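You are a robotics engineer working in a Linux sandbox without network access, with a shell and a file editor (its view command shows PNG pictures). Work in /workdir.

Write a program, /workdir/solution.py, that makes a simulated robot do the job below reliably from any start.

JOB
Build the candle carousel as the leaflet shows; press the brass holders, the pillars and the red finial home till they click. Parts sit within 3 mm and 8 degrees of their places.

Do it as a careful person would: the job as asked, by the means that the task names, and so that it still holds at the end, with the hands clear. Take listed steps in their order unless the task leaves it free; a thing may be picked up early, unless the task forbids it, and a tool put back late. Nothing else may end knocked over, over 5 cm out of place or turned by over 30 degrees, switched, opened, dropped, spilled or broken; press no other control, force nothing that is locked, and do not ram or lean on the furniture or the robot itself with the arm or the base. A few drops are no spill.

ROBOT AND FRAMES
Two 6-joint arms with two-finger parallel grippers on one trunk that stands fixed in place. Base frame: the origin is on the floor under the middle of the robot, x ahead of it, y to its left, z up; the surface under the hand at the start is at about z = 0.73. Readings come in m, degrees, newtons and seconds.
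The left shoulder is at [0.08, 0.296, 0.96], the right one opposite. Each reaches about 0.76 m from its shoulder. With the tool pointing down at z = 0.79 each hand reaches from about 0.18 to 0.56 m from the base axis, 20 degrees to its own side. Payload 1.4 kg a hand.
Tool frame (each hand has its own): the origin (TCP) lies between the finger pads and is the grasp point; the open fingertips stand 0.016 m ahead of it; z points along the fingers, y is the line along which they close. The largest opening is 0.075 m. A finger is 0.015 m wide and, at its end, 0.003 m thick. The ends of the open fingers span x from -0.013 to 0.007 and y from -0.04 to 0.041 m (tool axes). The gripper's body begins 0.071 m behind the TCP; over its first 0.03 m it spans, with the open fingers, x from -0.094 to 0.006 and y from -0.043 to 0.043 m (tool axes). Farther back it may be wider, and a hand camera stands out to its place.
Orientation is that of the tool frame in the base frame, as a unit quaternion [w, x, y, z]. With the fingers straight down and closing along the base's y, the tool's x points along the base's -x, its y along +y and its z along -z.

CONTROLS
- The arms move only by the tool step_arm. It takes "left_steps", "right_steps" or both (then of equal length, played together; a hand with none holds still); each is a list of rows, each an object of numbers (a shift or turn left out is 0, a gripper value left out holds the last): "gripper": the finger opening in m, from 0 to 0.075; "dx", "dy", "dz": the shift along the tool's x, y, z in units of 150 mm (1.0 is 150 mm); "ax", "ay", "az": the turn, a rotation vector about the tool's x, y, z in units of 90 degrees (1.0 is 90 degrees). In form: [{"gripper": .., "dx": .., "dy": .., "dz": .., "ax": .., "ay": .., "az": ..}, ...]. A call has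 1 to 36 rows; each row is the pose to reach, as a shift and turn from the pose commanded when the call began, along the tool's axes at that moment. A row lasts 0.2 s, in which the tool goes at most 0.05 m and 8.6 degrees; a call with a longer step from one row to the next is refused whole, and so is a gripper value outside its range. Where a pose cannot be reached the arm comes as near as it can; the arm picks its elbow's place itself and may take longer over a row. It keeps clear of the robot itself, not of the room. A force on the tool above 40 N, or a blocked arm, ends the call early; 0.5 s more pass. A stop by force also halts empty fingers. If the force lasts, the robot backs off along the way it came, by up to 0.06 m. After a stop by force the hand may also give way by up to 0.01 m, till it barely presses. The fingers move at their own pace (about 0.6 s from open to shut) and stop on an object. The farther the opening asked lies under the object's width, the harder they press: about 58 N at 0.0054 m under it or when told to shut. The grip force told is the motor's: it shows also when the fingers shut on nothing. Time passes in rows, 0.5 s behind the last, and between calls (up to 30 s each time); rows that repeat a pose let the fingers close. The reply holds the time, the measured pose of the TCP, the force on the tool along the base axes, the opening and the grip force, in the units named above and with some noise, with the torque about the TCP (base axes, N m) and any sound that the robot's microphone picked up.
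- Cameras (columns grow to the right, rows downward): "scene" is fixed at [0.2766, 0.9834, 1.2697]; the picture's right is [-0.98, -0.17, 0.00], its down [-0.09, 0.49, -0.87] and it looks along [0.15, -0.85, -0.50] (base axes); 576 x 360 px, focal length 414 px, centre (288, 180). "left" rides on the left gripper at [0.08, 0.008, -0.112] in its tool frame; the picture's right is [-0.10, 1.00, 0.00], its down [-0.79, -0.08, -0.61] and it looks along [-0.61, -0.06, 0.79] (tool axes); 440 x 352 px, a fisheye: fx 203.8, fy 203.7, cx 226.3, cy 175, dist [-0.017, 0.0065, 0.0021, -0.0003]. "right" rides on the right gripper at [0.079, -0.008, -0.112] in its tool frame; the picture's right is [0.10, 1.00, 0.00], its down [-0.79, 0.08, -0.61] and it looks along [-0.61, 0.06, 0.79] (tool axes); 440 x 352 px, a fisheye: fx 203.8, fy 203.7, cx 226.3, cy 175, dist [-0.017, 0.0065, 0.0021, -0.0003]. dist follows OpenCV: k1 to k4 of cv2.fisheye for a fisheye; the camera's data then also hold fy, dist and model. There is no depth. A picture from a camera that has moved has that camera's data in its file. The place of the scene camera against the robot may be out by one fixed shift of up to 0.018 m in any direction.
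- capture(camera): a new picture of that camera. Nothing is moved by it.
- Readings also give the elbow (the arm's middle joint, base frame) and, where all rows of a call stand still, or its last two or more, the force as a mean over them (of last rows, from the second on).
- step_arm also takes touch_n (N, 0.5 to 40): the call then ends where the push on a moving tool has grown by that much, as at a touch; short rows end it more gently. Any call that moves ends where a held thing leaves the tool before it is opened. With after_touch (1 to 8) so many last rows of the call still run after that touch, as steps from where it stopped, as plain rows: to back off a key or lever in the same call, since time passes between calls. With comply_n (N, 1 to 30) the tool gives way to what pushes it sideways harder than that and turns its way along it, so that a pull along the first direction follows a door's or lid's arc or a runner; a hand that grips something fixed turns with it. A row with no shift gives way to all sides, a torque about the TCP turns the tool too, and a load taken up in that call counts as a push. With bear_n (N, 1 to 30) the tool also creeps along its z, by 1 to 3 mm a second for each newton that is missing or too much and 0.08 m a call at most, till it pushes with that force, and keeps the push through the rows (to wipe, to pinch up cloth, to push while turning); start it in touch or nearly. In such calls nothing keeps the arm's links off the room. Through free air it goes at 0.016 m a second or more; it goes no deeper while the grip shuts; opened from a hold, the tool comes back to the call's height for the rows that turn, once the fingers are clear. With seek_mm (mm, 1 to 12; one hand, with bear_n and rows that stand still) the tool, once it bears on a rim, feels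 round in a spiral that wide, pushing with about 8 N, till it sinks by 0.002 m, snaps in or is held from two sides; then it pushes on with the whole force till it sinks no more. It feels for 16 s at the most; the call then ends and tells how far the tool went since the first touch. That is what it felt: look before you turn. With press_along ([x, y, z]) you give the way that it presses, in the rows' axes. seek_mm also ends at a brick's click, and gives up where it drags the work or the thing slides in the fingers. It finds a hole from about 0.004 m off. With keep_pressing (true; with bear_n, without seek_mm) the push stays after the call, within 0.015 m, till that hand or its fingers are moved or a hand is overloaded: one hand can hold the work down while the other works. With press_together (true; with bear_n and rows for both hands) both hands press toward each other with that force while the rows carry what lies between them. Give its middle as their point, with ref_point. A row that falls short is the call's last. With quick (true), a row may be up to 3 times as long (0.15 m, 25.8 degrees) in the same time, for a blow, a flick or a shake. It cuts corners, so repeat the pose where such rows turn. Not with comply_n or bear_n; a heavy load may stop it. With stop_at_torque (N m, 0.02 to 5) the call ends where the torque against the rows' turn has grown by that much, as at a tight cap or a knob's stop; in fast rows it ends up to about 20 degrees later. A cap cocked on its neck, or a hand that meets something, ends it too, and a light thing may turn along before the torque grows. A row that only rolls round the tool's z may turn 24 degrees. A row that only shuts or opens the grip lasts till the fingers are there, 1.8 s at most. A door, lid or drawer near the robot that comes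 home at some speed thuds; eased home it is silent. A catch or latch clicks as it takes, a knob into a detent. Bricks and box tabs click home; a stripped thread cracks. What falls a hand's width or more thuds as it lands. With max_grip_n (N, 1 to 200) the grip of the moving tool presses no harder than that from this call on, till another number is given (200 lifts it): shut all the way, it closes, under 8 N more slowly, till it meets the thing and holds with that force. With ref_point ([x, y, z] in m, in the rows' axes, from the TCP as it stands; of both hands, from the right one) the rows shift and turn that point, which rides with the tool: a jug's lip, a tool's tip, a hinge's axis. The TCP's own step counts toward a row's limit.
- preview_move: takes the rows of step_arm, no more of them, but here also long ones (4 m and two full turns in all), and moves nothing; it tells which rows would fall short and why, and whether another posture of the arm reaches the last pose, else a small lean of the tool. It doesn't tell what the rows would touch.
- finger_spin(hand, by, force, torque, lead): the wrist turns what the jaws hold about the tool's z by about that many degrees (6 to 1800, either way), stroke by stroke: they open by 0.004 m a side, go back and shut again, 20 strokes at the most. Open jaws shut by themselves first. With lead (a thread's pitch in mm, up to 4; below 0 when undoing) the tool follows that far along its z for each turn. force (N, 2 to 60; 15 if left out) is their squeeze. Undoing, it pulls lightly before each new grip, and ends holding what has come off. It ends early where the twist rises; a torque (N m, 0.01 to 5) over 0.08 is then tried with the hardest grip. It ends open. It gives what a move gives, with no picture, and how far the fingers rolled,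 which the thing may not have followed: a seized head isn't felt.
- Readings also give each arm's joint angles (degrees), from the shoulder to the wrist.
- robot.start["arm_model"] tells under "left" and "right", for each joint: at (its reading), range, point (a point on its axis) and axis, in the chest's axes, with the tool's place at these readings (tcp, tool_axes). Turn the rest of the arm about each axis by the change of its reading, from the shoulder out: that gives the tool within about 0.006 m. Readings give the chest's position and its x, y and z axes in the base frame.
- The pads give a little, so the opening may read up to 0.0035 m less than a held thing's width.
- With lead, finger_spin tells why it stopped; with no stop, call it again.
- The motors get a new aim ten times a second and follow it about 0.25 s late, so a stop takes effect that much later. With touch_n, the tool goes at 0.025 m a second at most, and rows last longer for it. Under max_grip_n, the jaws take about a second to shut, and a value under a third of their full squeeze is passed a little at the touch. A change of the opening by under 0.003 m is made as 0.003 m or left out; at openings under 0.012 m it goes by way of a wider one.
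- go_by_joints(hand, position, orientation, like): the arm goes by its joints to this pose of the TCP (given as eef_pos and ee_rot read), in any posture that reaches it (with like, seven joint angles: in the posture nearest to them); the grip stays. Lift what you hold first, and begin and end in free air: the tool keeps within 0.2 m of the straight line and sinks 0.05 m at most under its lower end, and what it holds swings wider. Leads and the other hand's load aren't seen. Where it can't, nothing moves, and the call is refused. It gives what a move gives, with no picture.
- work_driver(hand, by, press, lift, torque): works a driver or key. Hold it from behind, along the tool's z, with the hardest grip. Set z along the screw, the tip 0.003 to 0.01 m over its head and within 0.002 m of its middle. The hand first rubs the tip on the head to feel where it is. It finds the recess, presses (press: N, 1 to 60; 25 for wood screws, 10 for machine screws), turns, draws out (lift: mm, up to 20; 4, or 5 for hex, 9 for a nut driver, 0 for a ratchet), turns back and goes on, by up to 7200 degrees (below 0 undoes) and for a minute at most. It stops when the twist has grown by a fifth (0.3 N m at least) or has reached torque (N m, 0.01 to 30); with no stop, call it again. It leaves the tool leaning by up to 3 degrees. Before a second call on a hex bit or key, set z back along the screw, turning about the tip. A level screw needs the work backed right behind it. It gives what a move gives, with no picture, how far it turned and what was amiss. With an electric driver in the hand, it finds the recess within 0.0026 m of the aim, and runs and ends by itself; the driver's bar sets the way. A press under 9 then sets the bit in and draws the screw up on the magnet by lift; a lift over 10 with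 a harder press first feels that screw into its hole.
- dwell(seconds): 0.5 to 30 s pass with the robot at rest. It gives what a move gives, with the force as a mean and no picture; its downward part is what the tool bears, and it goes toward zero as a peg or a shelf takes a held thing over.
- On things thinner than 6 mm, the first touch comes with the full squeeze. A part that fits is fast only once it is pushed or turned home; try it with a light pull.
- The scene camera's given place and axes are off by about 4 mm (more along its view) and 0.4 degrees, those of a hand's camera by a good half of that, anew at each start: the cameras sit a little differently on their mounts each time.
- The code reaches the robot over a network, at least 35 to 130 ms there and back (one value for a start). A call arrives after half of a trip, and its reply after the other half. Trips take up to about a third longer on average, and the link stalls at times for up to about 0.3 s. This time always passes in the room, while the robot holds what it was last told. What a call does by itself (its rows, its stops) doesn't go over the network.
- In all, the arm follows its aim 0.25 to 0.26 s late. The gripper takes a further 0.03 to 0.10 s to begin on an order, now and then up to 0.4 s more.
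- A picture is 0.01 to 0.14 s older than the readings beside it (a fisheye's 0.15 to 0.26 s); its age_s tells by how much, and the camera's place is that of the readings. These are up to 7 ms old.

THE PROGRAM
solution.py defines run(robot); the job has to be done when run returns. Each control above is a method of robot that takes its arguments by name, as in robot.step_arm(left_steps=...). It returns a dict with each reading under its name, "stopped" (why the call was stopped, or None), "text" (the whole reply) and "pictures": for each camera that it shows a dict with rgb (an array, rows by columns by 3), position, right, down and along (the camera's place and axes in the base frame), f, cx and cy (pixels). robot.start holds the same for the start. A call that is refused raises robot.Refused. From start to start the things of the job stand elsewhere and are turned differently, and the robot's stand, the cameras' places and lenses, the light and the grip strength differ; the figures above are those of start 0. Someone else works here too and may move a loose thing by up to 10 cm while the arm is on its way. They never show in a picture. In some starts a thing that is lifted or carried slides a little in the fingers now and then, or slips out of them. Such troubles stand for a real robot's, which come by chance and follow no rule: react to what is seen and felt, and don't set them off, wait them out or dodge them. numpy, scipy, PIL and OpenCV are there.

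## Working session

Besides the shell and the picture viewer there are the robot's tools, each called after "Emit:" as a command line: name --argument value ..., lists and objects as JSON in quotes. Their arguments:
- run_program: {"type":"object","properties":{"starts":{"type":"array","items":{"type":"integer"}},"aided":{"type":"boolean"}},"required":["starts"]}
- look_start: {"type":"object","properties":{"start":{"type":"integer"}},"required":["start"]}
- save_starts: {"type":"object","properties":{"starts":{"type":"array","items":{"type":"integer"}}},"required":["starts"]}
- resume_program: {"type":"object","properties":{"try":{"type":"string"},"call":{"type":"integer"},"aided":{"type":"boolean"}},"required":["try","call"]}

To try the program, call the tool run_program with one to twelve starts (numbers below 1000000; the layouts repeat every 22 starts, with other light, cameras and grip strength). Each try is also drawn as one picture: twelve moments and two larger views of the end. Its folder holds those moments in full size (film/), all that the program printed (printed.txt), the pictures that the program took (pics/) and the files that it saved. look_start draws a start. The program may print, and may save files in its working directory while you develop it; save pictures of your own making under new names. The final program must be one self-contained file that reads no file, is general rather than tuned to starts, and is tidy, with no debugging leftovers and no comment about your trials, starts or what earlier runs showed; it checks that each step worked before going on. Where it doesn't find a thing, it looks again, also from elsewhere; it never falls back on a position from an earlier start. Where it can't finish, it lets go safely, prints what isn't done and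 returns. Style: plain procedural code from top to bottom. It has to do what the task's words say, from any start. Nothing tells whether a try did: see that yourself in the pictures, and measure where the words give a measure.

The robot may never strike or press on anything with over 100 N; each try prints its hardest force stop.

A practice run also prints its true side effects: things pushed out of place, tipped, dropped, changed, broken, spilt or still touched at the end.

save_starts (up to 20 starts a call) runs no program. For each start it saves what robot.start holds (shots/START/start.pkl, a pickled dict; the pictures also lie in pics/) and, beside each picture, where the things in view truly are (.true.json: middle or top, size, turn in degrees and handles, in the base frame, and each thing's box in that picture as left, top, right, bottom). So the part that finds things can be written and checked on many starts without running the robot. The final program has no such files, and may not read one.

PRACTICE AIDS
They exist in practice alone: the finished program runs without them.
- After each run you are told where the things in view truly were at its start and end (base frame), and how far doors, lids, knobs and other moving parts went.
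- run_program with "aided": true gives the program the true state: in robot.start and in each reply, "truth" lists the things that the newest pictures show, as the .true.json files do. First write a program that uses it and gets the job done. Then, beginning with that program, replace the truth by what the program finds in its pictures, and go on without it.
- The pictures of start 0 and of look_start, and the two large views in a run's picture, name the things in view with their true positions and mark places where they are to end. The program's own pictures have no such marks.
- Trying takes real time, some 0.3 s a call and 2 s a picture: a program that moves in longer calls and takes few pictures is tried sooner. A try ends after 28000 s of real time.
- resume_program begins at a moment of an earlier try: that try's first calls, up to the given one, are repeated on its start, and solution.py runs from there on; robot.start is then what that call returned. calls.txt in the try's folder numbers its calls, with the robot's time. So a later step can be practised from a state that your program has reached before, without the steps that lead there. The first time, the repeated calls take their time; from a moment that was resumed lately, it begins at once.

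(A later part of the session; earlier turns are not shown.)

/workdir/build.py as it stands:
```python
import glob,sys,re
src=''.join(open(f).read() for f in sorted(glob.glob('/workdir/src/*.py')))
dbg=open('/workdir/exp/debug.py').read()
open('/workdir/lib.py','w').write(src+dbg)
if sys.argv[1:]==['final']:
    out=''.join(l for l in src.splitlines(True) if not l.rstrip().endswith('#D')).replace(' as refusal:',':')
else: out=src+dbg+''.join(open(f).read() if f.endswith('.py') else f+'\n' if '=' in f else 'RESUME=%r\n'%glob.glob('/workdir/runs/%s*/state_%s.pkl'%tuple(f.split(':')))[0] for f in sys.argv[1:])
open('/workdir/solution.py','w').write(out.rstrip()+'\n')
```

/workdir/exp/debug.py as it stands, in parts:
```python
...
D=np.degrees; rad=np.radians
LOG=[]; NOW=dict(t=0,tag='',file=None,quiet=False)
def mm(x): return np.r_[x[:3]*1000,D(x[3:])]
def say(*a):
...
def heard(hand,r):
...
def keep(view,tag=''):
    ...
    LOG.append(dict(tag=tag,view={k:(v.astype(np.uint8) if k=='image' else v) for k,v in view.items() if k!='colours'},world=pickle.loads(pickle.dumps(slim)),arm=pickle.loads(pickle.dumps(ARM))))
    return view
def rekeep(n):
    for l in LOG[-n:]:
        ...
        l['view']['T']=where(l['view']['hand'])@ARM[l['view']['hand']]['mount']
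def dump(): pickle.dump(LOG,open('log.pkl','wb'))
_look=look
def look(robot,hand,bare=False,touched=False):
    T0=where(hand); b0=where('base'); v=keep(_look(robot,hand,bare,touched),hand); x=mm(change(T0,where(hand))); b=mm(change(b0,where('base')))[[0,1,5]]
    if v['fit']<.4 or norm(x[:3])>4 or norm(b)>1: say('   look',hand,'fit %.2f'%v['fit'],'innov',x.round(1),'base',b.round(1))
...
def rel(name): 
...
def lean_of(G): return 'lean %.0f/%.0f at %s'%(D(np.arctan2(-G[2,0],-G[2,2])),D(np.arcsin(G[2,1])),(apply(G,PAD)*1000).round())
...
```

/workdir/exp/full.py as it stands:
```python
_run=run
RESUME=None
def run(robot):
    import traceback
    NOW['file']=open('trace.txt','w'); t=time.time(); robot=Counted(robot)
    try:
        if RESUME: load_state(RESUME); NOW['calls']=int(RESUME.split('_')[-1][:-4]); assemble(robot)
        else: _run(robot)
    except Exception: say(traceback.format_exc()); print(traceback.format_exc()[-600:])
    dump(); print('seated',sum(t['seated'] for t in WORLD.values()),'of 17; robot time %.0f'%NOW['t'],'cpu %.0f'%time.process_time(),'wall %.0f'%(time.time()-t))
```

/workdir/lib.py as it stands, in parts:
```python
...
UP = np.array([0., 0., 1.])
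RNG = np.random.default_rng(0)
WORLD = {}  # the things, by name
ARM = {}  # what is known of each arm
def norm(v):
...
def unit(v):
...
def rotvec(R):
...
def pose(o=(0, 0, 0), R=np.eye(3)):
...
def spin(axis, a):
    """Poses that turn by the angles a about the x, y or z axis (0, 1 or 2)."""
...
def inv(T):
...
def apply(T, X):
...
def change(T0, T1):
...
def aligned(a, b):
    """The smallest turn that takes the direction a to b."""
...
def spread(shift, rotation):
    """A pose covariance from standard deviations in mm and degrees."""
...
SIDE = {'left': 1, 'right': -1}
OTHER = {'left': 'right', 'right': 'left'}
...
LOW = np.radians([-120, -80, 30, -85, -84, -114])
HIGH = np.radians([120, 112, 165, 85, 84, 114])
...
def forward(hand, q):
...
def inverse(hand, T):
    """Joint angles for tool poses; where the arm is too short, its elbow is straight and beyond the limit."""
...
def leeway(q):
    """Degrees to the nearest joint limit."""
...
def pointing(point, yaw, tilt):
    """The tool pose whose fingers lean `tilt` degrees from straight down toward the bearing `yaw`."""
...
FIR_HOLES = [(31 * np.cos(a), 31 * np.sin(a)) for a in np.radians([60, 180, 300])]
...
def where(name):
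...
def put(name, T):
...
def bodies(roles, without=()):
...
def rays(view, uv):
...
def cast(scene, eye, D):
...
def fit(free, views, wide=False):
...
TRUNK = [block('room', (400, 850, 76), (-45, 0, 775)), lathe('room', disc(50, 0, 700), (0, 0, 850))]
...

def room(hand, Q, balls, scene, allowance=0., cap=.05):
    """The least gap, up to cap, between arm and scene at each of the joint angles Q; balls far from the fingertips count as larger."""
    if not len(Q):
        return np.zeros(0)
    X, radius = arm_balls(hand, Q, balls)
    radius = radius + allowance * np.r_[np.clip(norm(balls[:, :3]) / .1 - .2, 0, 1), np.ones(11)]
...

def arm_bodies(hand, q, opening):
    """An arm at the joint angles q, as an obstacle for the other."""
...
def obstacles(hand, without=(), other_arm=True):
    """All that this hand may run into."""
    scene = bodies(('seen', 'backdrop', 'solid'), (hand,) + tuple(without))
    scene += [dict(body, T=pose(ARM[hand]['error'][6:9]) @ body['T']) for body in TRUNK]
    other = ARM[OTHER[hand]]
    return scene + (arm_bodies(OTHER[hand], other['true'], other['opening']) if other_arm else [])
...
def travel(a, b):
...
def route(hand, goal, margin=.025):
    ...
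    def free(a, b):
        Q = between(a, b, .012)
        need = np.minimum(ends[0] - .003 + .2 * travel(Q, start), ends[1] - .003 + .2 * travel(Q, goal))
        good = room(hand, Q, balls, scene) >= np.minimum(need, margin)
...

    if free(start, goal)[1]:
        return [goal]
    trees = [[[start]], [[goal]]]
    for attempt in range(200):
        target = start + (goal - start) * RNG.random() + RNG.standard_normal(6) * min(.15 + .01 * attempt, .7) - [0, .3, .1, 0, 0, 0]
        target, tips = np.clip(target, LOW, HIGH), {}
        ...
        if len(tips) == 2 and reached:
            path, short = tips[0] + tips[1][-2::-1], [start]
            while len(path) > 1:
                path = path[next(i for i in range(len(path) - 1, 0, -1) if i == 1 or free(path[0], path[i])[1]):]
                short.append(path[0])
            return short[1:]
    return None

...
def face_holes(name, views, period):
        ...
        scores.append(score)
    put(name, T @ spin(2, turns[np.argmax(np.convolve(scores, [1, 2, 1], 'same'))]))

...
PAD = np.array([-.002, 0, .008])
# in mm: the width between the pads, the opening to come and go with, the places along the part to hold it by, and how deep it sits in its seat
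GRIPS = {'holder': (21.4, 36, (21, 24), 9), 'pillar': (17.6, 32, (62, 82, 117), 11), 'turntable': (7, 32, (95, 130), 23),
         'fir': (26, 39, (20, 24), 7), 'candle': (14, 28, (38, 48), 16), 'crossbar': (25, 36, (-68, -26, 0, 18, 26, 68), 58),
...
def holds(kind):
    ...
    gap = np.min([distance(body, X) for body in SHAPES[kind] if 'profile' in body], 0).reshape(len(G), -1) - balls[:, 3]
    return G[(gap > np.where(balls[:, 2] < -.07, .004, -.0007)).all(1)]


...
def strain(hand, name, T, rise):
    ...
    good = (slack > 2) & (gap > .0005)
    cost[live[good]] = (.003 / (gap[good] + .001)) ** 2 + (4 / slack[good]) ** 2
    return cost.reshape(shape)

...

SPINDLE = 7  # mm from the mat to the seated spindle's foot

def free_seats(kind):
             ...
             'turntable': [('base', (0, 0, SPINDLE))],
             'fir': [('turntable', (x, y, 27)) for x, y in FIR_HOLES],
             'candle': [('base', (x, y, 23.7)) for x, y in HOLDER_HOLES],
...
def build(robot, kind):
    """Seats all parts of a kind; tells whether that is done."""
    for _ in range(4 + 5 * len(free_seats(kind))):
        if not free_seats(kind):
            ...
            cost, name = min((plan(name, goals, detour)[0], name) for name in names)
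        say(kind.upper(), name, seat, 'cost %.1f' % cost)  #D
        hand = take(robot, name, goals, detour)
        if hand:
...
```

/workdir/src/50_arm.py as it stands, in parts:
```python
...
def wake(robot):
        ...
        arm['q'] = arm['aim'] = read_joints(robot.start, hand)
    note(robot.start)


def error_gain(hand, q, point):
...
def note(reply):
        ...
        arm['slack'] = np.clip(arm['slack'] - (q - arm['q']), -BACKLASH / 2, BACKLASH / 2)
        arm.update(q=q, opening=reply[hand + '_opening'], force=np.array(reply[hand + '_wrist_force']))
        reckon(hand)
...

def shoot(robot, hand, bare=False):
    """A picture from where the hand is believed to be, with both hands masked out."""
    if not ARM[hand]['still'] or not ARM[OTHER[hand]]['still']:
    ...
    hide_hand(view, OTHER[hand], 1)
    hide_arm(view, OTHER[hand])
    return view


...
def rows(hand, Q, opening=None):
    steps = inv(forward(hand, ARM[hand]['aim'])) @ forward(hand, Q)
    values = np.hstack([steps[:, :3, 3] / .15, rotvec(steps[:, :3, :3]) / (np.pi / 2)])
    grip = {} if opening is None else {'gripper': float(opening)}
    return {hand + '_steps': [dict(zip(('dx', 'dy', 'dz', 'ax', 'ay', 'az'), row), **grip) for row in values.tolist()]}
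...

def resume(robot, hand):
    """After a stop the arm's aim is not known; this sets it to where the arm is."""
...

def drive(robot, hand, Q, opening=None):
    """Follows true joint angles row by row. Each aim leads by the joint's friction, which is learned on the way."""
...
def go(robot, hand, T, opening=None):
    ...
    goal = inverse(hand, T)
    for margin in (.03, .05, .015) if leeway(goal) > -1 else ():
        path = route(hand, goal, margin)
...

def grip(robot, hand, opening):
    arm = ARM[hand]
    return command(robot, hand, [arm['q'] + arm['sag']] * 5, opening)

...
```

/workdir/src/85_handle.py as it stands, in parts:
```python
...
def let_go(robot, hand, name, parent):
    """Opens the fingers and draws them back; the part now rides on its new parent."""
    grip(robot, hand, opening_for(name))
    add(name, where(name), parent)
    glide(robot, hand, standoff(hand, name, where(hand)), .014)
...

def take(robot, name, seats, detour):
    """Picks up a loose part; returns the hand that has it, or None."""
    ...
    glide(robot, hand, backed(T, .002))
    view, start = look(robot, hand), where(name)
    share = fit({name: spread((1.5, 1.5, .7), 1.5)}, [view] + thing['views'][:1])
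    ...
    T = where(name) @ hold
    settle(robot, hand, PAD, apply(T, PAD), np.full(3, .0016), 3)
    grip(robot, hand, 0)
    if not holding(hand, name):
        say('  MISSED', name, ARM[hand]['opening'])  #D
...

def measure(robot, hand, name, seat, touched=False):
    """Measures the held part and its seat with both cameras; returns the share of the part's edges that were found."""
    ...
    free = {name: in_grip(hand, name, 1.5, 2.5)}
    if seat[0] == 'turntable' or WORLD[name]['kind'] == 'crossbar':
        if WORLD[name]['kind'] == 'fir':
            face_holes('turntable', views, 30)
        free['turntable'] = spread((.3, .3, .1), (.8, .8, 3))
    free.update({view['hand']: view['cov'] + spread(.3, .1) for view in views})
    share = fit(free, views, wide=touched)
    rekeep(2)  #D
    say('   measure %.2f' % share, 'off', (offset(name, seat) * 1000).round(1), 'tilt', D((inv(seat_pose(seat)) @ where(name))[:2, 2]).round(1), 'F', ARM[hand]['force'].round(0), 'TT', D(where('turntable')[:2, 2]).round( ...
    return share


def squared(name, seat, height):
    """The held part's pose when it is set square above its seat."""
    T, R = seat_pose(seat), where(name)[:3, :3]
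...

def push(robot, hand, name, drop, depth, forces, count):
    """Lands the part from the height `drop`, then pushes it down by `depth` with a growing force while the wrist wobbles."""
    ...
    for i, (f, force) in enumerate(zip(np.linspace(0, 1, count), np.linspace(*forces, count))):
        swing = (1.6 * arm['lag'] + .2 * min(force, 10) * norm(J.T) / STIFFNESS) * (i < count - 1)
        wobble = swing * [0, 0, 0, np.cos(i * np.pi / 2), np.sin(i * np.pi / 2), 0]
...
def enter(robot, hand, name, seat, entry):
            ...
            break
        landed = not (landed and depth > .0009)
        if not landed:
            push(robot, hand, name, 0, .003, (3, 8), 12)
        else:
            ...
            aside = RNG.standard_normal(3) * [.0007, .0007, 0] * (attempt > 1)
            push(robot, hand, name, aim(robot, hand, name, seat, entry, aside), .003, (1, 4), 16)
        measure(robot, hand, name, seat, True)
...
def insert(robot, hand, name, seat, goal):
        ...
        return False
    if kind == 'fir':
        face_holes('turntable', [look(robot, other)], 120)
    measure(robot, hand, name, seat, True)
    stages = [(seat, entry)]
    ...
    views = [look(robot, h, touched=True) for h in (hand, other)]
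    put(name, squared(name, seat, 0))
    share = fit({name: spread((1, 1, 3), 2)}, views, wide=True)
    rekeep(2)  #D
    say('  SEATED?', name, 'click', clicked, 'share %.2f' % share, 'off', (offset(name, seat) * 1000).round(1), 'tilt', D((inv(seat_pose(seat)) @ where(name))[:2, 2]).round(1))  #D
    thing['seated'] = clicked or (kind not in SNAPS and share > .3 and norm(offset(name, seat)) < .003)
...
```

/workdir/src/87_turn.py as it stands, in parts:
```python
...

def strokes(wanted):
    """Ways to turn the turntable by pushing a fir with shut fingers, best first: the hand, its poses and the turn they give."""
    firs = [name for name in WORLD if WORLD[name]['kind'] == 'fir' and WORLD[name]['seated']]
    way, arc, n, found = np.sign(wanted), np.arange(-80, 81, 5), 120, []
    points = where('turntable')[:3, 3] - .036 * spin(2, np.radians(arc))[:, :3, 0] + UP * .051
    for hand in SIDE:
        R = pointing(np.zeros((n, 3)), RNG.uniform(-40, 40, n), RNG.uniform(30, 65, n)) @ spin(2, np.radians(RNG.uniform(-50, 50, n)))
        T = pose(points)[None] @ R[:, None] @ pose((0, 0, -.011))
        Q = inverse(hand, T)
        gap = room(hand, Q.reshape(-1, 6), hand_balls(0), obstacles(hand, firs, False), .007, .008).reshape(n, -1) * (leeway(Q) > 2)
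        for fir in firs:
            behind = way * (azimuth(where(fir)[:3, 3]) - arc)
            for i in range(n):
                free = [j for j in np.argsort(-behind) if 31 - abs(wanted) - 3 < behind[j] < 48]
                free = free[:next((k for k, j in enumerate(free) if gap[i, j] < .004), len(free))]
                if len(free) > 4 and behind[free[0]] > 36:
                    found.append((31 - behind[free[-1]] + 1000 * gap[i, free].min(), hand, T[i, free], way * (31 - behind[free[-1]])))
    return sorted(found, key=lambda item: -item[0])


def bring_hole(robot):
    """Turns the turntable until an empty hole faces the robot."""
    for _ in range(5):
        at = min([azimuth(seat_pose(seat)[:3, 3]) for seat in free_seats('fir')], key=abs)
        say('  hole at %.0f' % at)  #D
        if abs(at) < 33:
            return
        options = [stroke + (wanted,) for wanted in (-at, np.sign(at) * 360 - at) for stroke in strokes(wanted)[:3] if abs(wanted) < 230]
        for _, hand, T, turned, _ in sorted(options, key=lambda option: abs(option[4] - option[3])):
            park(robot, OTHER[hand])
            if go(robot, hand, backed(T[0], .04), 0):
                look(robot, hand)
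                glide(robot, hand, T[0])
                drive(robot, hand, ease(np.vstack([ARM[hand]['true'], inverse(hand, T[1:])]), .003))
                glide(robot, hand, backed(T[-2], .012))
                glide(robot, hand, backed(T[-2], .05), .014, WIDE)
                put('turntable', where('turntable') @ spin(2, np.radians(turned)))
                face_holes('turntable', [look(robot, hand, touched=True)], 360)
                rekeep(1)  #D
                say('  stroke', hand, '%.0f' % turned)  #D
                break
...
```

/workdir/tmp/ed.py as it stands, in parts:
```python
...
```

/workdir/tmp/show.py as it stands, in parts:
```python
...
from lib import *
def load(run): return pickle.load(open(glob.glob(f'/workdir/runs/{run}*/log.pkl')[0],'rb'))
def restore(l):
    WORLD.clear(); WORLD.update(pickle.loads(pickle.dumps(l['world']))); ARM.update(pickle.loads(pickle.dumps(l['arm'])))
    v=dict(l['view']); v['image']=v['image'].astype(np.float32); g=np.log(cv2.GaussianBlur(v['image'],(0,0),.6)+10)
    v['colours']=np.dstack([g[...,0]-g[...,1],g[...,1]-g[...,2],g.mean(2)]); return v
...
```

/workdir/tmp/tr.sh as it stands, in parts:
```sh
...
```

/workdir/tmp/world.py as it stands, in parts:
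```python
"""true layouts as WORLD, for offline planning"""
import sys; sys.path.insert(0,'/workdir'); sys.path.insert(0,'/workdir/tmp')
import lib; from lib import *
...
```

```bash
cd /workdir && tmp/tr.sh 024_start7 | grep -E ' (at|held) ' ; tmp/tr.sh 024_start2 | grep -E ' (at|held) ' | head -4;  tmp/tr.sh 024_start7 | awk -F/ '$1>75 && $1<200' | grep -v look | cut -c1-80; tmp/tr.sh 024_start6 | awk -F/ '$1<560' | grep -E 'HOLDER|held|SEATED|laid|LOST|MISS|no way' | cut -c1-120
```

```text
 42/4 plan holder 1 [-97. 256. 0.] t0 h22 cost 0.2 left lean 0/-0 at [-0. 0. 27.]
 59/5 plan holder 1 [-97. 255. 0.] t1 h160 cost 0.2 left lean 0/0 at [ 0. -0. 27.]
 65/6 at holder 1 share 0.69 cover 0.13 [ 0.4 -0.1 -0.2 -0.1 -1. 0. ] miss [ 0.46 0.02 -1.97]
 75/7 held holder 1 opening 20.2 share 0.79 moved [-1.6 -0.2 1.3 -0. -2.7 -0.2] lean -4/-0 at [ 0. 0. 29.]
 209/37 plan holder 0 [-161. 119. 0.] t0 h-99 cost 0.4 left lean 14/0 at [ 0. 1. 27.]
 229/38 plan holder 0 [-161. 119. 0.] t0 h-11 cost 0.4 left lean 14/0 at [ 0. 1. 27.]
 236/39 at holder 0 share 0.67 cover 0.32 [-0.3 -0.5 -0. -1.4 0.6 0. ] miss [ 2.14 -0.61 -2.02]
 247/40 held holder 0 opening 20.2 share 0.67 moved [-3.5 -0.6 1.4 0.9 -4.7 -0.1] lean 6/1 at [ 1. 3. 29.]
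 268/42 plan holder 0 [-46. 256. -0.] t1 h-150 cost 0.4 left lean 14/0 at [-0. -1. 27.]
 275/43 plan holder 0 [-45. 262. 3.] t41 h-100 cost 0.4 left lean 14/-0 at [-1. 0. 27.]
 282/44 plan holder 0 [-45. 262. 2.] t38 h-101 cost 0.4 left lean 14/-0 at [-1. 0. 27.]
 290/45 at holder 0 share 0.68 cover 0.55 [ 0. -0. -0.3 0.1 -0.4 -0.3] miss [-0.19 1.34 -3.5 ]
 300/46 held holder 0 opening 20.8 share 0.64 moved [-2.8 -0.2 1. 0.5 -2.9 -0.1] lean 11/0 at [-2. -0. 28.]
 358/56 plan holder 3 [-206. 388. 5.] t104 h-178 cost 6.1 left lean -91/0 at [-3. -1. 24.]
 394/59 plan holder 3 [-206. 388. 6.] t104 h-178 cost 5.2 left lean -91/-0 at [-3. -1. 24.]
 416/62 plan holder 3 [-205. 386. 6.] t103 h179 cost 4.8 left lean 91/0 at [-3. -1. 21.]
 416/62 plan holder 3 [-205. 386. 6.] t103 h179 cost 5.6 left lean -84/-0 at [-3. -1. 24.]
 416/62 plan holder 3 [-205. 386. 6.] t103 h179 cost 6.8 left lean -91/-0 at [-3. -1. 24.]
 428/63 preview [21. 6. 99. 85. -4. 7.] 21 left hand would fall short: row 21 (row 21: joint 4 at its end (1 is at the shoulder); short by 0.005 m and
 428/63 preview [21. 6. 99. 85. -4. 7.] 21 left hand would fall short: row 21 (row 21: joint 4 at its end (1 is at the shoulder); short by 0.005 m and
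 38/4 plan holder 0 [-162. -74. 0.] t0 h83 cost 0.5 left lean 21/0 at [-1. 1. 27.]
 58/5 plan holder 0 [-162. -75. 1.] t1 h120 cost 0.5 left lean 21/-0 at [-1. 1. 27.]
 66/6 at holder 0 share 0.74 cover 0.10 [ 0.5 -0.8 -0.5 -0.4 -0.2 -0. ] miss [-1.79 1.94 -2.94]
 74/7 held holder 0 opening 20.2 share 0.74 moved [-1.6 -0.1 2. 0.6 2.2 -0.4] lean 23/1 at [-3. 3. 27.]
 92/9 measure 0.72 off [-0.9 0.2 23.1] tilt [ 0.6 -0.5] F [-4. 2. -1.] TT 
 96/11 measure 0.72 off [-0.7 -0.5 16.1] tilt [-0.3 0.1] F [ 1. -0. 1.] TT 
 105/11 aimed [-1.1 0.5] from 7.9
 110/11 pushed 4 N reads [-1.8 0.2 8.2] F [-1. 0. 7.]
 111/13 measure 0.65 off [-0.6 0. 8.6] tilt [0.8 0.1] F [ 0. 1. -0.] TT 
 114/15 measure 0.63 off [-1.3 -0.4 8.8] tilt [-0.7 0.1] F [ 4. -2. -0.] TT 
 120/15 aimed [ 0.4 -0.1] from -0.1
 123/15 pushed 4 N reads [-1. -0.5 7.2] F [-2. 0. 7.]
 125/17 measure 0.62 off [0.8 0.3 8.6] tilt [-0.1 -0.5] F [ 0. 0. -0.] TT 
 128/19 measure 0.65 off [-2.8 1.6 9.1] tilt [-0.2 -0.6] F [ 1. -1. -2.] TT 
 132/19 aimed [0.3 0.3] from 0.2
 137/19 pushed 4 N reads [-1.6 0.9 7.3] F [-3. -1. 7.]
 138/21 measure 0.57 off [-0.5 0.8 8.4] tilt [-0.2 -0.3] F [-0. 0. -2.] TT 
 141/23 measure 0.76 off [-0.6 0.4 13.1] tilt [-0.7 -0.6] F [-2. 0. -2.] TT 
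 148/23 aimed [-0.3 1.3] from 4.4
 153/23 pushed 4 N reads [-1.2 1. 7.5] F [-2. 0. 7.]
 154/25 measure 0.66 off [-0.5 1.3 9. ] tilt [ 0.5 -0.9] F [-0. 0. 0.] TT 
 157/27 measure 0.70 off [-2.4 1.5 9.5] tilt [-0. -0.5] F [ 4. -2. -2.] TT 
 166/27 aimed [ 2.3 -1.3] from 0.2
 171/27 pushed 4 N reads [ 0.7 -1.6 7.5] F [-2. 1. 7.]
 172/29 measure 0.60 off [ 2.4 -1.2 8.7] tilt [-0.5 0.4] F [-0. 0. -0.] TT 
 176/31 measure 0.69 off [-1.8 0.4 10.2] tilt [-0.5 -0.3] F [-0. -0. -2.] TT 
 180/31 aimed [-1.2 0.1] from 1.1
 185/31 pushed 4 N reads [-0.7 -1.1 5.7] F [-2. 0. 5.]
 186/33 measure 0.63 off [-0. -1.8 7.1] tilt [1.7 2.4] F [-1. 1. -4.] TT 
 191/33 pushed 8 N reads [-1.3 -2. 3.6] F [-2. 1. 10.]
 192/35 measure 0.68 off [-0.3 -1.6 5.9] tilt [2.7 2.5] F [ 1. -1. -2.] TT 
 196/35 pushed 9 N reads [-1.8 -1.7 3.4] F [ 0. 0. 12.]
 34/4 HOLDER holder 0 ('base', (61, 61, 11.5)) cost 0.3
 68/7 held holder 0 opening 20.2 share 0.78 moved [-1.4 -0.1 0.5 0.5 -2.1 0.1] lean -2/1 at [ 0. -1. 27.]
 68/7 no way for left [0.53 0.12 0.81] leeway 19 gaps [34.63 8.4 ]
 68/7 no way for left [0.53 0.12 0.81] leeway 19 gaps [34.63 8.4 ]
 68/7 no way for left [0.53 0.12 0.81] leeway 19 gaps [34.63 8.4 ]
 89/8 laid holder 0 [ 24. 156. 4.] t40 h124
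 89/9 HOLDER holder 2 ('base', (61, 61, 11.5)) cost 0.3
 115/12 held holder 2 opening 20.2 share 0.80 moved [-1.5 -0.3 -0.5 0.8 -4.7 0.2] lean -6/1 at [ 1. -1. 27.]
 178/24 SEATED? holder 2 click True share 0.60 off [ 0.3 -0.5 0.1] tilt [ 0.1 -0.5]
 178/24 HOLDER holder 1 ('base', (61, -61, 11.5)) cost 0.5
 197/25 LOST holder 1 [-183. -16. 0.] t0 h-71
 208/27 HOLDER holder 0 ('base', (61, -61, 11.5)) cost 0.7
 232/30 held holder 0 opening 20.9 share 0.87 moved [-2.6 -0.1 3.6 0.1 -1.5 0. ] lean 18/0 at [-3. 3. 30.]
 352/54 SEATED? holder 0 click True share 0.73 off [ 0.7 0.5 -0. ] tilt [ 0.4 -0. ]
 352/54 HOLDER holder 3 ('base', (-61, 61, 11.5)) cost 0.4
 397/58 held holder 3 opening 27.7 share 0.56 moved [ 3.1 -1.1 2.4 1.7 -4.3 0.2] lean -13/0 at [ 3. 1. 23.]
 437/66 SEATED? holder 3 click True share 0.68 off [-0.4 -0.4 3. ] tilt [ 0.7 -1.7]
 437/66 HOLDER holder 1 ('base', (-61, -61, 11.5)) cost 2.1
 450/66 no way for right [ 0.32 -0.01 0.8 ] leeway 27 gaps [45.56 2.69]
 476/69 held holder 1 opening 20.9 share 0.80 moved [ 3. -0. 1.5 -0. -4.9 -0. ] lean 86/0 at [-1. 0. 28.]
 492/70 laid holder 1 [-138. -3. 4.] t43 h118
 492/71 HOLDER holder 1 ('base', (-61, -61, 11.5)) cost 0.3
 527/74 held holder 1 opening 20.9 share 0.71 moved [ -5.2 -0.1 2.2 0. -13.3 -0.1] lean -13/0 at [-0. -0. 29.]
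```

```bash
cd /workdir && cat > tmp/e1.py <<'E'
import sys; sys.path.insert(0,'/workdir/tmp')
from ed import sub
# ---- space
sub('40',"""def room(hand, Q, balls, scene, allowance=0., cap=.05):
    \"\"\"The least gap, up to cap, between arm and scene at each of the joint angles Q; balls far from the fingertips count as larger.\"\"\"
    if not len(Q):
        return np.zeros(0)
    X, radius""","""def gaps(hand, Q, balls, scene, allowance, cap):
    if not len(Q):
        return np.zeros(0)
    X, radius""")
sub('40',"""def arm_bodies(hand, q, opening):""","""def trunk(hand):
    return [dict(body, T=pose(ARM[hand]['error'][6:9]) @ body['T']) for body in TRUNK]


def room(hand, Q, balls, scene, allowance=0., cap=.05):
    \"\"\"The least gap, up to cap, between arm and scene at each of the joint angles Q; balls far from the fingertips count as larger.
    The robot keeps its own distance from its trunk, and does so by its readings.\"\"\"
    found = []
    for part in np.array_split(Q, len(Q) // 1000 + 1):
        gap, near = gaps(hand, part, balls, scene, allowance, cap), forward(hand, part)[:, 0, 3] < .35
        read = part[near] - ARM[hand]['true'] + ARM[hand]['q']
        gap[near] = np.minimum(gap[near], gaps(hand, read, balls, trunk(hand), 0, cap + .01) - .01)
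        found.append(gap)
    return np.concatenate(found)


def arm_bodies(hand, q, opening):""")
sub('40',"""    scene = bodies(('seen', 'backdrop', 'solid'), (hand,) + tuple(without))
    scene += [dict(body, T=pose(ARM[hand]['error'][6:9]) @ body['T']) for body in TRUNK]
    other""","""    scene = bodies(('seen', 'backdrop', 'solid'), (hand,) + tuple(without)) + trunk(hand)
    other""")
sub('40',"""ends[0] - .003 + .2 * travel(Q, start), ends[1] - .003 + .2 * travel(Q, goal))""","""ends[0] - .003 + .15 * travel(Q, start), ends[1] - .003 + .15 * travel(Q, goal))""")
sub('40',"""    if free(start, goal)[1]:
        return [goal]
    trees""","""    def shortened(path):
        short = [start]
        while len(path) > 1:
            path = path[next(i for i in range(len(path) - 1, 0, -1) if i == 1 or free(path[0], path[i])[1]):]
            short.append(path[0])
        return short[1:]

    if free(start, goal)[1]:
        return [goal]
    for lift in (.03, .06, .1, .15):
        for back in (0, .6):
            path = [start, *inverse(hand, pose(lift * np.array([-back, 0, 1])) @ forward(hand, np.array([start, goal]))), goal]
            if leeway(np.array(path[1:3])).min() > 2 and all(free(a, b)[1] for a, b in zip(path[:-1], path[1:])):
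                return shortened(path)
    trees""")
sub('40',"""            path, short = tips[0] + tips[1][-2::-1], [start]
            while len(path) > 1:
                path = path[next(i for i in range(len(path) - 1, 0, -1) if i == 1 or free(path[0], path[i])[1]):]
                short.append(path[0])
            return short[1:]
""","""            return shortened(tips[0] + tips[1][-2::-1])
""")
sub('40',"""min(.15 + .01 * attempt, .7) - [0, .3, .1, 0, 0, 0]""","""min(.15 + .01 * attempt, .7) - [0, .2, .05, 0, 0, 0]""")
# ---- arm
sub('50',"""    note(robot.start)
""","""    note(robot.start)
    resume(robot)
""")
sub('50',"""force=np.array(reply[hand + '_wrist_force']))""","""force=np.array(reply[hand + '_wrist_force']), angles=list(reply[hand + '_joint angles']))""")
sub('50',"""def shoot(robot, hand, bare=False):
    \"\"\"A picture from where the hand is believed to be, with both hands masked out.\"\"\"""","""def hide_trunk(view, hand):
    height, width = view['mask'].shape
    y, x = np.mgrid[2:height:4, 2:width:4]
    index = cast(trunk(hand), view['T'][:3, 3], rays(view, np.column_stack([x.ravel(), y.ravel()])))[1]
    view['mask'][cv2.resize(cv2.dilate(np.uint8(index >= 0).reshape(x.shape), np.ones((3, 3))), (width, height)) > 0] = 0


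def shoot(robot, hand, bare=False):
    \"\"\"A picture from where the hand is believed to be, with the robot masked out.\"\"\"""")
sub('50',"""    hide_arm(view, OTHER[hand])
    return view""","""    hide_arm(view, OTHER[hand])
    hide_trunk(view, hand)
    return view""")
sub('50',"""    values = np.hstack([steps[:, :3, 3] / .15, rotvec(steps[:, :3, :3]) / (np.pi / 2)])
""","""    turns = rotvec(steps[:, :3, :3])
    for i in range(1, len(turns)):
        turns[i] = min(turns[i], turns[i] - 2 * np.pi * unit(turns[i]), key=lambda v: norm(v - turns[i - 1]))
    values = np.hstack([steps[:, :3, 3] / .15, turns / (np.pi / 2)])
""")
s=open('/workdir/src/50_arm.py').read()
a=s.index('def resume'); b=s.index('def drive')
s=s[:a]+'''def resume(robot):
    """Sets the aims of both arms to where they are; at the start and after a stop they are not known."""
    for hand, arm in ARM.items():
        arm['aim'], arm['still'] = arm['q'], False
        T = forward(hand, arm['aim'])
        try:
            reply = note(robot.go_by_joints(hand=hand, position=(T[:3, 3] - arm['error'][6:9]).tolist(), like=arm['angles'],
                                            orientation=np.roll(Rotation.from_matrix(T[:3, :3]).as_quat(), 1).tolist()))
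            heard(hand, reply)  #D
        except robot.Refused as refusal:
            say('resume refused', refusal)  #D
            continue
        if reply['stopped']:
            arm['aim'] = arm['q']


def command(robot, hand, Q, opening=None, **options):
    """Sends rows of motor aims; returns the last reply."""
    arm, Q = ARM[hand], np.clip(Q, LOW, HIGH)
    while True:
        turned = norm(rotvec((inv(forward(hand, arm['aim'])) @ forward(hand, Q[:36]))[:, :3, :3]))
        count = max(np.cumprod(turned < 2.3).sum(), 1)
        before = dict(arm)  #D
        reply = note(robot.step_arm(**rows(hand, Q[:count], opening), quick=True, **options))
        record(hand, before, Q[:count], reply)  #D
        arm['aim'], arm['still'], Q = Q[count - 1], False, Q[count:]
        heard(hand, reply)  #D
        if reply['stopped'] or 'out of reach' in reply['text']:
            resume(robot)
            return dict(reply, stopped=reply['stopped'] or 'out of reach')
        if not len(Q):
            return reply


'''+s[b:]
open('/workdir/src/50_arm.py','w').write(s)
sub('50',"for margin in (.03, .05, .015) if","for margin in (.03, .045, .018, .01) if")
sub('50',"""def grip(robot, hand, opening):
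    arm = ARM[hand]
    return command(robot, hand, [arm['q'] + arm['sag']] * 5, opening)""","""def grip(robot, hand, opening, force=200):
    arm = ARM[hand]
    return command(robot, hand, [arm['q'] + arm['sag']] * (5 if force > 50 else 9), opening, max_grip_n=force)""")
# ---- plan
sub('80',"""# in mm: the width between the pads, the opening to come and go with, the places along the part to hold it by, and how deep it sits in its seat
GRIPS = {'holder': (21.4, 36, (21, 24), 9), 'pillar': (17.6, 32, (62, 82, 117), 11), 'turntable': (7, 32, (95, 130), 23),""","""# in mm: the width between the pads, the opening to come and go with, the places along the part to hold it by, and how deep it sits in its seat
GRIPS = {'holder': (21.4, 40, (21, 24), 9), 'pillar': (17.6, 32, (62, 82, 117), 11), 'turntable': (7, 32, (95, 130), 23.5),""")
sub('80',"""    return G[(gap > np.where(balls[:, 2] < -.07, .004, -.0007)).all(1)]
""","""    by_flange = [pointing(UP * .0107, 0, tilt) @ pose(-PAD) for tilt in range(-175, 180, 10) if kind == 'holder' and abs(tilt) > 50]
    return np.array([*G[(gap > np.where(balls[:, 2] < -.07, .004, -.0007)).all(1)], *by_flange])
""")
sub('80',"""    cost[live[good]] = (.003 / (gap[good] + .001)) ** 2 + (4 / slack[good]) ** 2
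""","""    stretch = np.maximum(62 - np.degrees(Q[0, good, 2]), 0) / 25
    cost[live[good]] = (.003 / (gap[good] + .001)) ** 2 + (4 / slack[good]) ** 2 + stretch ** 2
""")
# ---- handle
s=open('/workdir/src/85_handle.py').read()
a=s.index('def take'); b=s.index("    view, start = look(robot, hand), where(name)")
s=s[:a]+'''def widest(hand, name, T):
    """The widest opening with which the hand can safely come to the tool pose T."""
    Q, scene = inverse(hand, np.array([backed(T, distance) for distance in (0, .02, .045)])), obstacles(hand, [name], False)
    openings = opening_for(name) + np.array([.024, .016, .008, 0])
    gap = np.array([room(hand, Q, hand_balls(opening), scene).min() for opening in openings])
    return openings[np.argmax(gap >= min(gap[-1] - .0005, .01))]


def approach(robot, name, seats, detour):
    """Brings an open hand before a loose part and has a close look; returns the hand and its pose for the grip, or None."""
    thing = WORLD[name]
    cost, hand, T = plan(name, seats, detour)
    for _ in range(5):
        say('  plan', name, rel(name), 'cost %.1f' % cost, hand, '' if hand is None else lean_of(inv(where(name)) @ T))  #D
        if hand is None:
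            break
        hold, before = inv(where(name)) @ T, where(name)
        park(robot, OTHER[hand])
        if not go(robot, hand, standoff(hand, name, T), widest(hand, name, T)):
            thing['tried'] = thing.get('tried', []) + [T]
        elif not still_there(name, look(robot, hand, bare=True)):
            lose(robot, name)
            break
        else:
            if thing['kind'] in ('turntable', 'crossbar'):
                options = where(name) @ likes(thing['kind']) @ hold
            else:
                options = [pose(where(name)[:3, 3], aligned(before[:3, 2], where(name)[:3, 2]) @ before[:3, :3]) @ hold]
            kept = min(options, key=lambda option: norm(change(T, option)))
            if norm(change(T, kept) * [1, 1, 1, .08, .08, .08]) < .018:
                if strain(hand, name, kept, .04) + choose(hand, name, hold[None], seats, detour)[0][0] < cost + 1:
                    return hand, kept
        cost, hand, T = plan(name, seats, detour)
    return None, None


def take(robot, name, seats, detour):
    """Picks up a loose part; returns the hand that has it, or None."""
    thing = WORLD[name]
    hand, T = approach(robot, name, seats, detour)
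    if hand is None:
        return None
    thing['tried'] = thing.get('tried', []) + [T]
    hold = inv(where(name)) @ T
    if norm(change(where(hand), standoff(hand, name, T)) * [1, 1, 1, .08, .08, .08]) > .006:
        glide(robot, hand, standoff(hand, name, T), .014)
    glide(robot, hand, backed(T, .002))
'''+s[b:]
open('/workdir/src/85_handle.py','w').write(s)
sub('85',"""        grip(robot, hand, opening_for(name))
        lose(robot, name)""","""        grip(robot, hand, opening)
        lose(robot, name)""")
sub('85',"""    settle(robot, hand, PAD, apply(T, PAD), np.full(3, .0016), 3)
    grip""","""    settle(robot, hand, PAD, apply(T, PAD), np.full(3, .0016), 3)
    opening = min(ARM[hand]['opening'], WIDE)
    grip""")
sub('85',"""    if seat[0] == 'turntable' or WORLD[name]['kind'] == 'crossbar':
        if WORLD[name]['kind'] == 'fir':
            face_holes('turntable', views, 30)
        free['turntable'] = spread((.3, .3, .1), (.8, .8, 3))
    free.update({view['hand']: view['cov'] + spread(.3, .1) for view in views})
    share = fit(free, views, wide=touched)
""","""    if seat[0] == 'turntable' or WORLD[name]['kind'] == 'crossbar':
        follow_turntable(views, WORLD[name]['kind'] == 'fir')
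        free['turntable'] = spread((.3, .3, .1), (.5, .5, 3))
    free.update({view['hand']: view['cov'] + spread(.3, .1) for view in views})
    share = fit(free, views, wide=touched)
    if share < .4:
        say('   refit %.2f' % share)  #D
        before = where(name)
        if fit({name: in_grip(hand, name, 5, 7)}, views, wide=True) > share + .05:
            share = fit(free, views)
        else:
            put(name, before)
""")
sub('85',"""def measure(robot""","""def follow_turntable(views, turning=True):
    \"\"\"The seated turntable turns at a breath, and leans in its bearing until the crossbar holds it.\"\"\"
    lean = .3 if WORLD.get('crossbar', {}).get('seated') else 2.5
    fit({'turntable': spread((.3, .3, .1), (lean, lean, .1))}, views, wide=True)
    if turning:
        face_holes('turntable', views, 120)


def measure(robot""")
sub('85',"def push(robot, hand, name, drop, depth, forces, count):","def push(robot, hand, name, drop, depth, forces, count, vigour=.2):")
sub('85',"(1.6 * arm['lag'] + .2 * min(force, 10)","(1.6 * arm['lag'] + vigour * min(force, 10)")
sub('85',"""        landed = not (landed and depth > .0009)
        if not landed:
            push(robot, hand, name, 0, .003, (3, 8), 12)""","""        landed = not (landed and depth > .0003)
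        vigour = RNG.choice([.2, .5, .8]) if seat[0] == 'base' and WORLD[name]['kind'] in SNAPS else .2
        say('   vigour', vigour, 'land' if landed else 'push')  #D
        if not landed:
            push(robot, hand, name, 0, .003, (3, 8), 12, (vigour + .2) / 2)""")
sub('85',"aside), .003, (1, 4), 16)","aside), .003, (1, 4), 16, vigour)")
sub('85',"""    if kind == 'fir':
        face_holes('turntable', [look(robot, other)], 120)
    measure""","""    measure""")
sub('85',"""    put(name, squared(name, seat, 0))
    share = fit""","""    put(name, squared(name, seat, 0))
    if seat[0] == 'turntable' or kind == 'turntable':
        follow_turntable(views, kind in ('fir', 'turntable'))
    share = fit""")
sub('90',"SPINDLE = 7","SPINDLE = 6")
sub('90',"[('turntable', (x, y, 27)) for x, y in FIR_HOLES]","[('turntable', (float(x), float(y), 27)) for x, y in FIR_HOLES]")
sub('90',"""        hand = take(robot""","""        if not np.isfinite(cost):
            say('  no plan', rel(name))  #D
            stuck += 1
            if stuck > 2:
                break
            lose(robot, name)
            continue
        hand = take(robot""")
sub('90',"""    for _ in range(4 + 5""","""    stuck = 0
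    for _ in range(4 + 5""")
sub('90',"""say(kind.upper(), name, seat, 'cost %.1f' % cost)""","""say(kind.upper(), name, np.round(seat[1]), 'cost %.1f' % cost)""")
# ---- turning
s=open('/workdir/src/87_turn.py').read()
a=s.index('def strokes')
s=s[:a]+'''def strokes(wanted):
    """Ways to turn the turntable by its spindle, best first: the hand, its poses and the turn they give."""
    foot, yaws, found = where('turntable')[:3, 3], np.arange(-70, 71, 5) * np.sign(wanted), []
    for hand in SIDE:
        for lean in (25, 35, 45, 55):
            T = pointing(foot + UP * .133, yaws, lean) @ pose(-PAD + UP * .002)
            cost = strain(hand, 'turntable', T, .005)
            for count in range(2, min(int(round(abs(wanted) / 5)), 24) + 1):
                for first in range(len(yaws) - count):
                    worst = cost[first:first + count + 1].max()
                    if worst < 3:
                        found.append((worst - count / 8, hand, T[first:first + count + 1], 5 * count * np.sign(wanted)))
    return [way[1:] for way in sorted(found, key=lambda way: way[0])]


def turn_spindle(robot, hand, T, turned):
    """One stroke: takes the spindle lightly at the first of the poses T and lets go at the last."""
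    park(robot, OTHER[hand])
    if not go(robot, hand, backed(T[0], .05), WIDE):
        return False
    follow_turntable([look(robot, hand, bare=True)])
    top = apply(where('turntable'), UP * .133) - where('turntable')[:3, 3]
    start = pose(.6 * top * [1, 1, 0]) @ T[0]
    glide(robot, hand, start, opening=.04)
    settle(robot, hand, PAD, apply(start, PAD), np.array([.0025, .0025, .004]), 2)
    grip(robot, hand, 0, 5)
    say('  spindle', hand, 'opening %.1f' % (ARM[hand]['opening'] * 1000), 'F', ARM[hand]['force'])  #D
    if holding(hand, 'turntable'):
        foot, before = pose(where('turntable')[:3, 3]), where(hand)
        arc = foot @ spin(2, np.radians(np.linspace(0, turned, len(T)))) @ inv(foot) @ before
        drive(robot, hand, ease(inverse(hand, arc), .008))
        put('turntable', where('turntable') @ spin(2, change(before, where(hand))[5]))
        say('  turned %.0f' % D(change(before, where(hand))[5]), 'miss', mm(change(arc[-1], where(hand))).round(1), 'F', ARM[hand]['force'])  #D
    grip(robot, hand, .04)
    glide(robot, hand, backed(where(hand), .06), .014)
    grip(robot, hand, WIDE)
    follow_turntable([look(robot, hand, touched=True)])
    rekeep(1)  #D
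    return True


def bring_hole(robot):
    """Turns the turntable until an empty hole faces the robot."""
    for _ in range(5):
        at = min([azimuth(seat_pose(seat)[:3, 3]) for seat in free_seats('fir')], key=abs)
        say('  hole at %.0f' % at)  #D
        if abs(at) < 20 or not any(turn_spindle(robot, *way) for way in strokes(-at)[:40:8]):
            return


'''
open('/workdir/src/87_turn.py','w').write(s)
sub('72',"""np.convolve(scores, [1, 2, 1], 'same'))""","""np.convolve(scores, [1, 2, 1], 'same') - .15 * np.abs(turns))""")
# ---- debug
sub('/workdir/exp/debug.py',"""    return view
def rekeep""","""    if NOW['file'] and len(LOG)>3: flush(len(LOG)-4)
    return view
def flush(i):
    if LOG[i] is not None:
        with open('log.pkl','ab') as f: pickle.dump(LOG[i],f)
        LOG[i]=None
MOVES=[]
def record(hand,before,Q,reply):
    import sys
    f=sys._getframe(2); tags=[]
    while f and len(tags)<4: tags.append(f.f_code.co_name); f=f.f_back
    MOVES.append(dict(hand=hand,tags=tags,q0=before['q'],aim0=before['aim'],lag=before['lag'],sag=before['sag'],kick=before['kick'],Q=Q,q1=ARM[hand]['q'],F=ARM[hand]['force'],stopped=reply['stopped'],t=reply['time'],load=[t['kind'] for t in WORLD.values() if t['parent']==hand]))
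def rekeep""")
sub('/workdir/exp/debug.py',"def dump(): pickle.dump(LOG,open('log.pkl','wb'))","""def dump():
    for i in range(len(LOG)): flush(i)
    pickle.dump(MOVES,open('moves.pkl','wb'))
cv2.setNumThreads(1)""")
sub('/workdir/tmp/show.py',"""def load(run): return pickle.load(open(glob.glob(f'/workdir/runs/{run}*/log.pkl')[0],'rb'))""","""def load(run):
    f=open(glob.glob(f'/workdir/runs/{run}*/log.pkl')[0],'rb'); L=[]
    while f.peek(1): L.append(pickle.load(f))
    return L[0] if isinstance(L[0],list) else L""")
E
python tmp/e1.py && python build.py exp/full.py && cat tmp/world.py tmp/p2.py tmp/fake.py | head -120
```

```text
"""true layouts as WORLD, for offline planning"""
import sys; sys.path.insert(0,'/workdir'); sys.path.insert(0,'/workdir/tmp')
import lib; from lib import *
from truth import truth
np.set_printoptions(precision=2,suppress=True,linewidth=200)
def arms():
    for h in SIDE:
        ARM[h]=dict(error=np.zeros(20),opening=.075,mount=MOUNT[h],slack=np.zeros(6))
        ARM[h]['T']=pointing(SHOULDER[h]+[.15,.15*SIDE[h],.03],30*SIDE[h],0); ARM[h]['q']=ARM[h]['true']=inverse(h,ARM[h]['T'])
KIND={'brass candle holder':'holder','wooden fir':'fir','white turntable':'turntable','fan wheel':'fan'}
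MID={'holder':.0145,'fir':.03,'turntable':.093,'fan':.0155}
def world(s,rng=None):
    T=truth(s); b=[t for t in T if t['name']=='carousel base'][0]['centre']; arms(); lay_out(pose((b[0],b[1],MAT))); n={}
    for t in T:
        k=KIND.get(t['name'])
        if k:
            n[k]=n.get(k,-1)+1; R=(spin(2,np.radians(t['yaw']) if rng is None else rng.uniform(0,6.3))@spin(1,np.radians(t['tilt'])))[:3,:3]
            add(f'{k} {n[k]}' if k in('holder','fir') else k,pose(np.array(t['centre'])-R[:,2]*MID[k],R))
import time
from world import *
def at(p,*x): return where(p)@pose(np.array(x)/1000)
def lean(G): return D(np.arctan2(-G[2,0],-G[2,2]))
def step(kind,seats,parent):
    names=[n for n in WORLD if WORLD[n]['kind']==kind and not WORLD[n]['seated']]
    opts=sorted([plan(n,seats)+(n,) for n in names],key=lambda o:o[0]); c,h,T,n=opts[0]; det=None; out=''
    if c>3:
        res=[]
        for o in opts[:2]:
            d=detours(o[3],seats); res.append(plan(o[3],seats,d)+(o[3],d))
        c,h,T,n,det=min(res,key=lambda o:o[0])
    for _ in range(4):
        if not np.isfinite(c): out+='FAIL'; add(n,seats[0],parent); break
        G=inv(where(n))@T
        if kind not in('crossbar','turntable'):
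            put(n,where(n)@spin(2,np.arctan2(G[1,1],G[0,1])-np.pi/2)); G=inv(where(n))@T
        c2,goal,final=choose(h,n,G[None],seats,det); out+='%s%.0f'%(h[0],lean(G))+('x%.0f'%D(np.arcsin(G[2,1])) if kind=='crossbar' else '')
        if final[0]: out+='(%.1f)'%c; add(n,goal[0],parent); break
        add(n,goal[0]); out+='>t%.0f>'%angle(goal[0][:3,2],UP); c,h,T=plan(n,seats,det)
    WORLD[n]['seated']=True; return out
for s in map(int,sys.argv[1:]):
    world(s,np.random.default_rng(s)); t0=time.time(); o=[]
    for n in list(WORLD):
        T=where(n); t=angle(T[:3,2],UP); k=inv(where('kit'))@T
        if n.startswith('holder') and t>100: 
            c=apply(T,[0,0,.0145]); R=(spin(2,np.pi if abs(apply(inv(where('kit')),c)[1])<.41 else np.pi/2)@spin(1,rad(t)))[:3,:3]; add(n,pose(c-R[:,2]*.0145,R))
        if n=='turntable' and t>20:
            c=apply(T,[0,0,.093]); R=(spin(2,-np.pi/2)@spin(1,rad(t)))[:3,:3]; add(n,pose(c-R[:,2]*.093,R))
    if 'holder 3' not in WORLD: add('holder 3',in_kit(-90,170,0))
    add('finial',in_kit(-100,-365,9.8)@spin(2,s)@spin(1,np.pi/2))
    o.append('H '+' '.join(step('holder',[at('base',x,y,11)],'base') for x,y in HOLDER_HOLES))
    o.append('P '+' '.join(step('pillar',[at('base',x,y,9)],'base') for x,y in PILLAR_HOLES))
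    o.append('T '+step('turntable',[at('base',0,0,7)@spin(2,rad(a)) for a in(-15,0,15,30)],'base'))
    f=[]
    for i in range(3):
        add('turntable',at('base',0,0,7)@spin(2,rad(180-(60+120*i)+10)),'base'); f.append(step('fir',[at('turntable',*FIR_HOLES[i],27)],'turntable'))
    o.append('F '+' '.join(f))
    o.append('C '+' '.join(step('candle',[at('base',x,y,23)],'base') for x,y in HOLDER_HOLES))
    o.append('X '+step('crossbar',[at('base',0,0,135)],'base')); o.append('W '+step('fan',[at('base',0,0,153)],'base')); o.append('N '+step('finial',[at('base',0,0,184)],'base'))
    print(s,where('kit')[:2,3]*1000,'%.0fs'%(time.time()-t0),' | '.join(o),flush=True)
"""Kinematic stand-in to catch syntax errors."""
import pickle,sys,numpy as np
sys.path.insert(0,'/workdir')
import importlib; S=importlib.import_module('solution')
class R:
    class Refused(Exception): pass
    def __init__(s,n):
        s.start=pickle.load(open(f'/workdir/shots/{n}/start.pkl','rb')); s.r=dict(s.start); s.T={h:S.pose(s.r[h+"_eef_pos"],S.Rotation.from_quat(np.roll(s.r[h+"_ee_rot"],-1)).as_matrix()) for h in S.SIDE}
    def capture(s,camera): return s.r
    def dwell(s,seconds): return s.r
    def step_arm(s,**kw):
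        for h in S.SIDE:
            if h+'_steps' in kw:
                w=kw[h+'_steps'][-1]; s.T[h]=s.T[h]@S.pose(np.array([w['dx'],w['dy'],w['dz']])*.15,S.turn(np.array([w['ax'],w['ay'],w['az']])*np.pi/2))
                q=np.degrees(S.inverse(h,S.pose(S.ARM[h]["error"][6:9])@s.T[h])); g=-S.SIDE[h]
                s.r[h+'_joint angles']=[g*q[0],q[1],0,q[2],q[3],g*q[4]+90,g*q[5]]; s.r[h+'_eef_pos']=s.T[h][:3,3]; s.r[h+'_ee_rot']=np.roll(S.Rotation.from_matrix(s.T[h][:3,:3]).as_quat(),1)
                if 'gripper' in w: s.r[h+'_opening']=max(w['gripper'],.02)
        return s.r
import os; os.chdir('/tmp'); S.run(R(int(sys.argv[1]) if len(sys.argv)>1 else 6))
```

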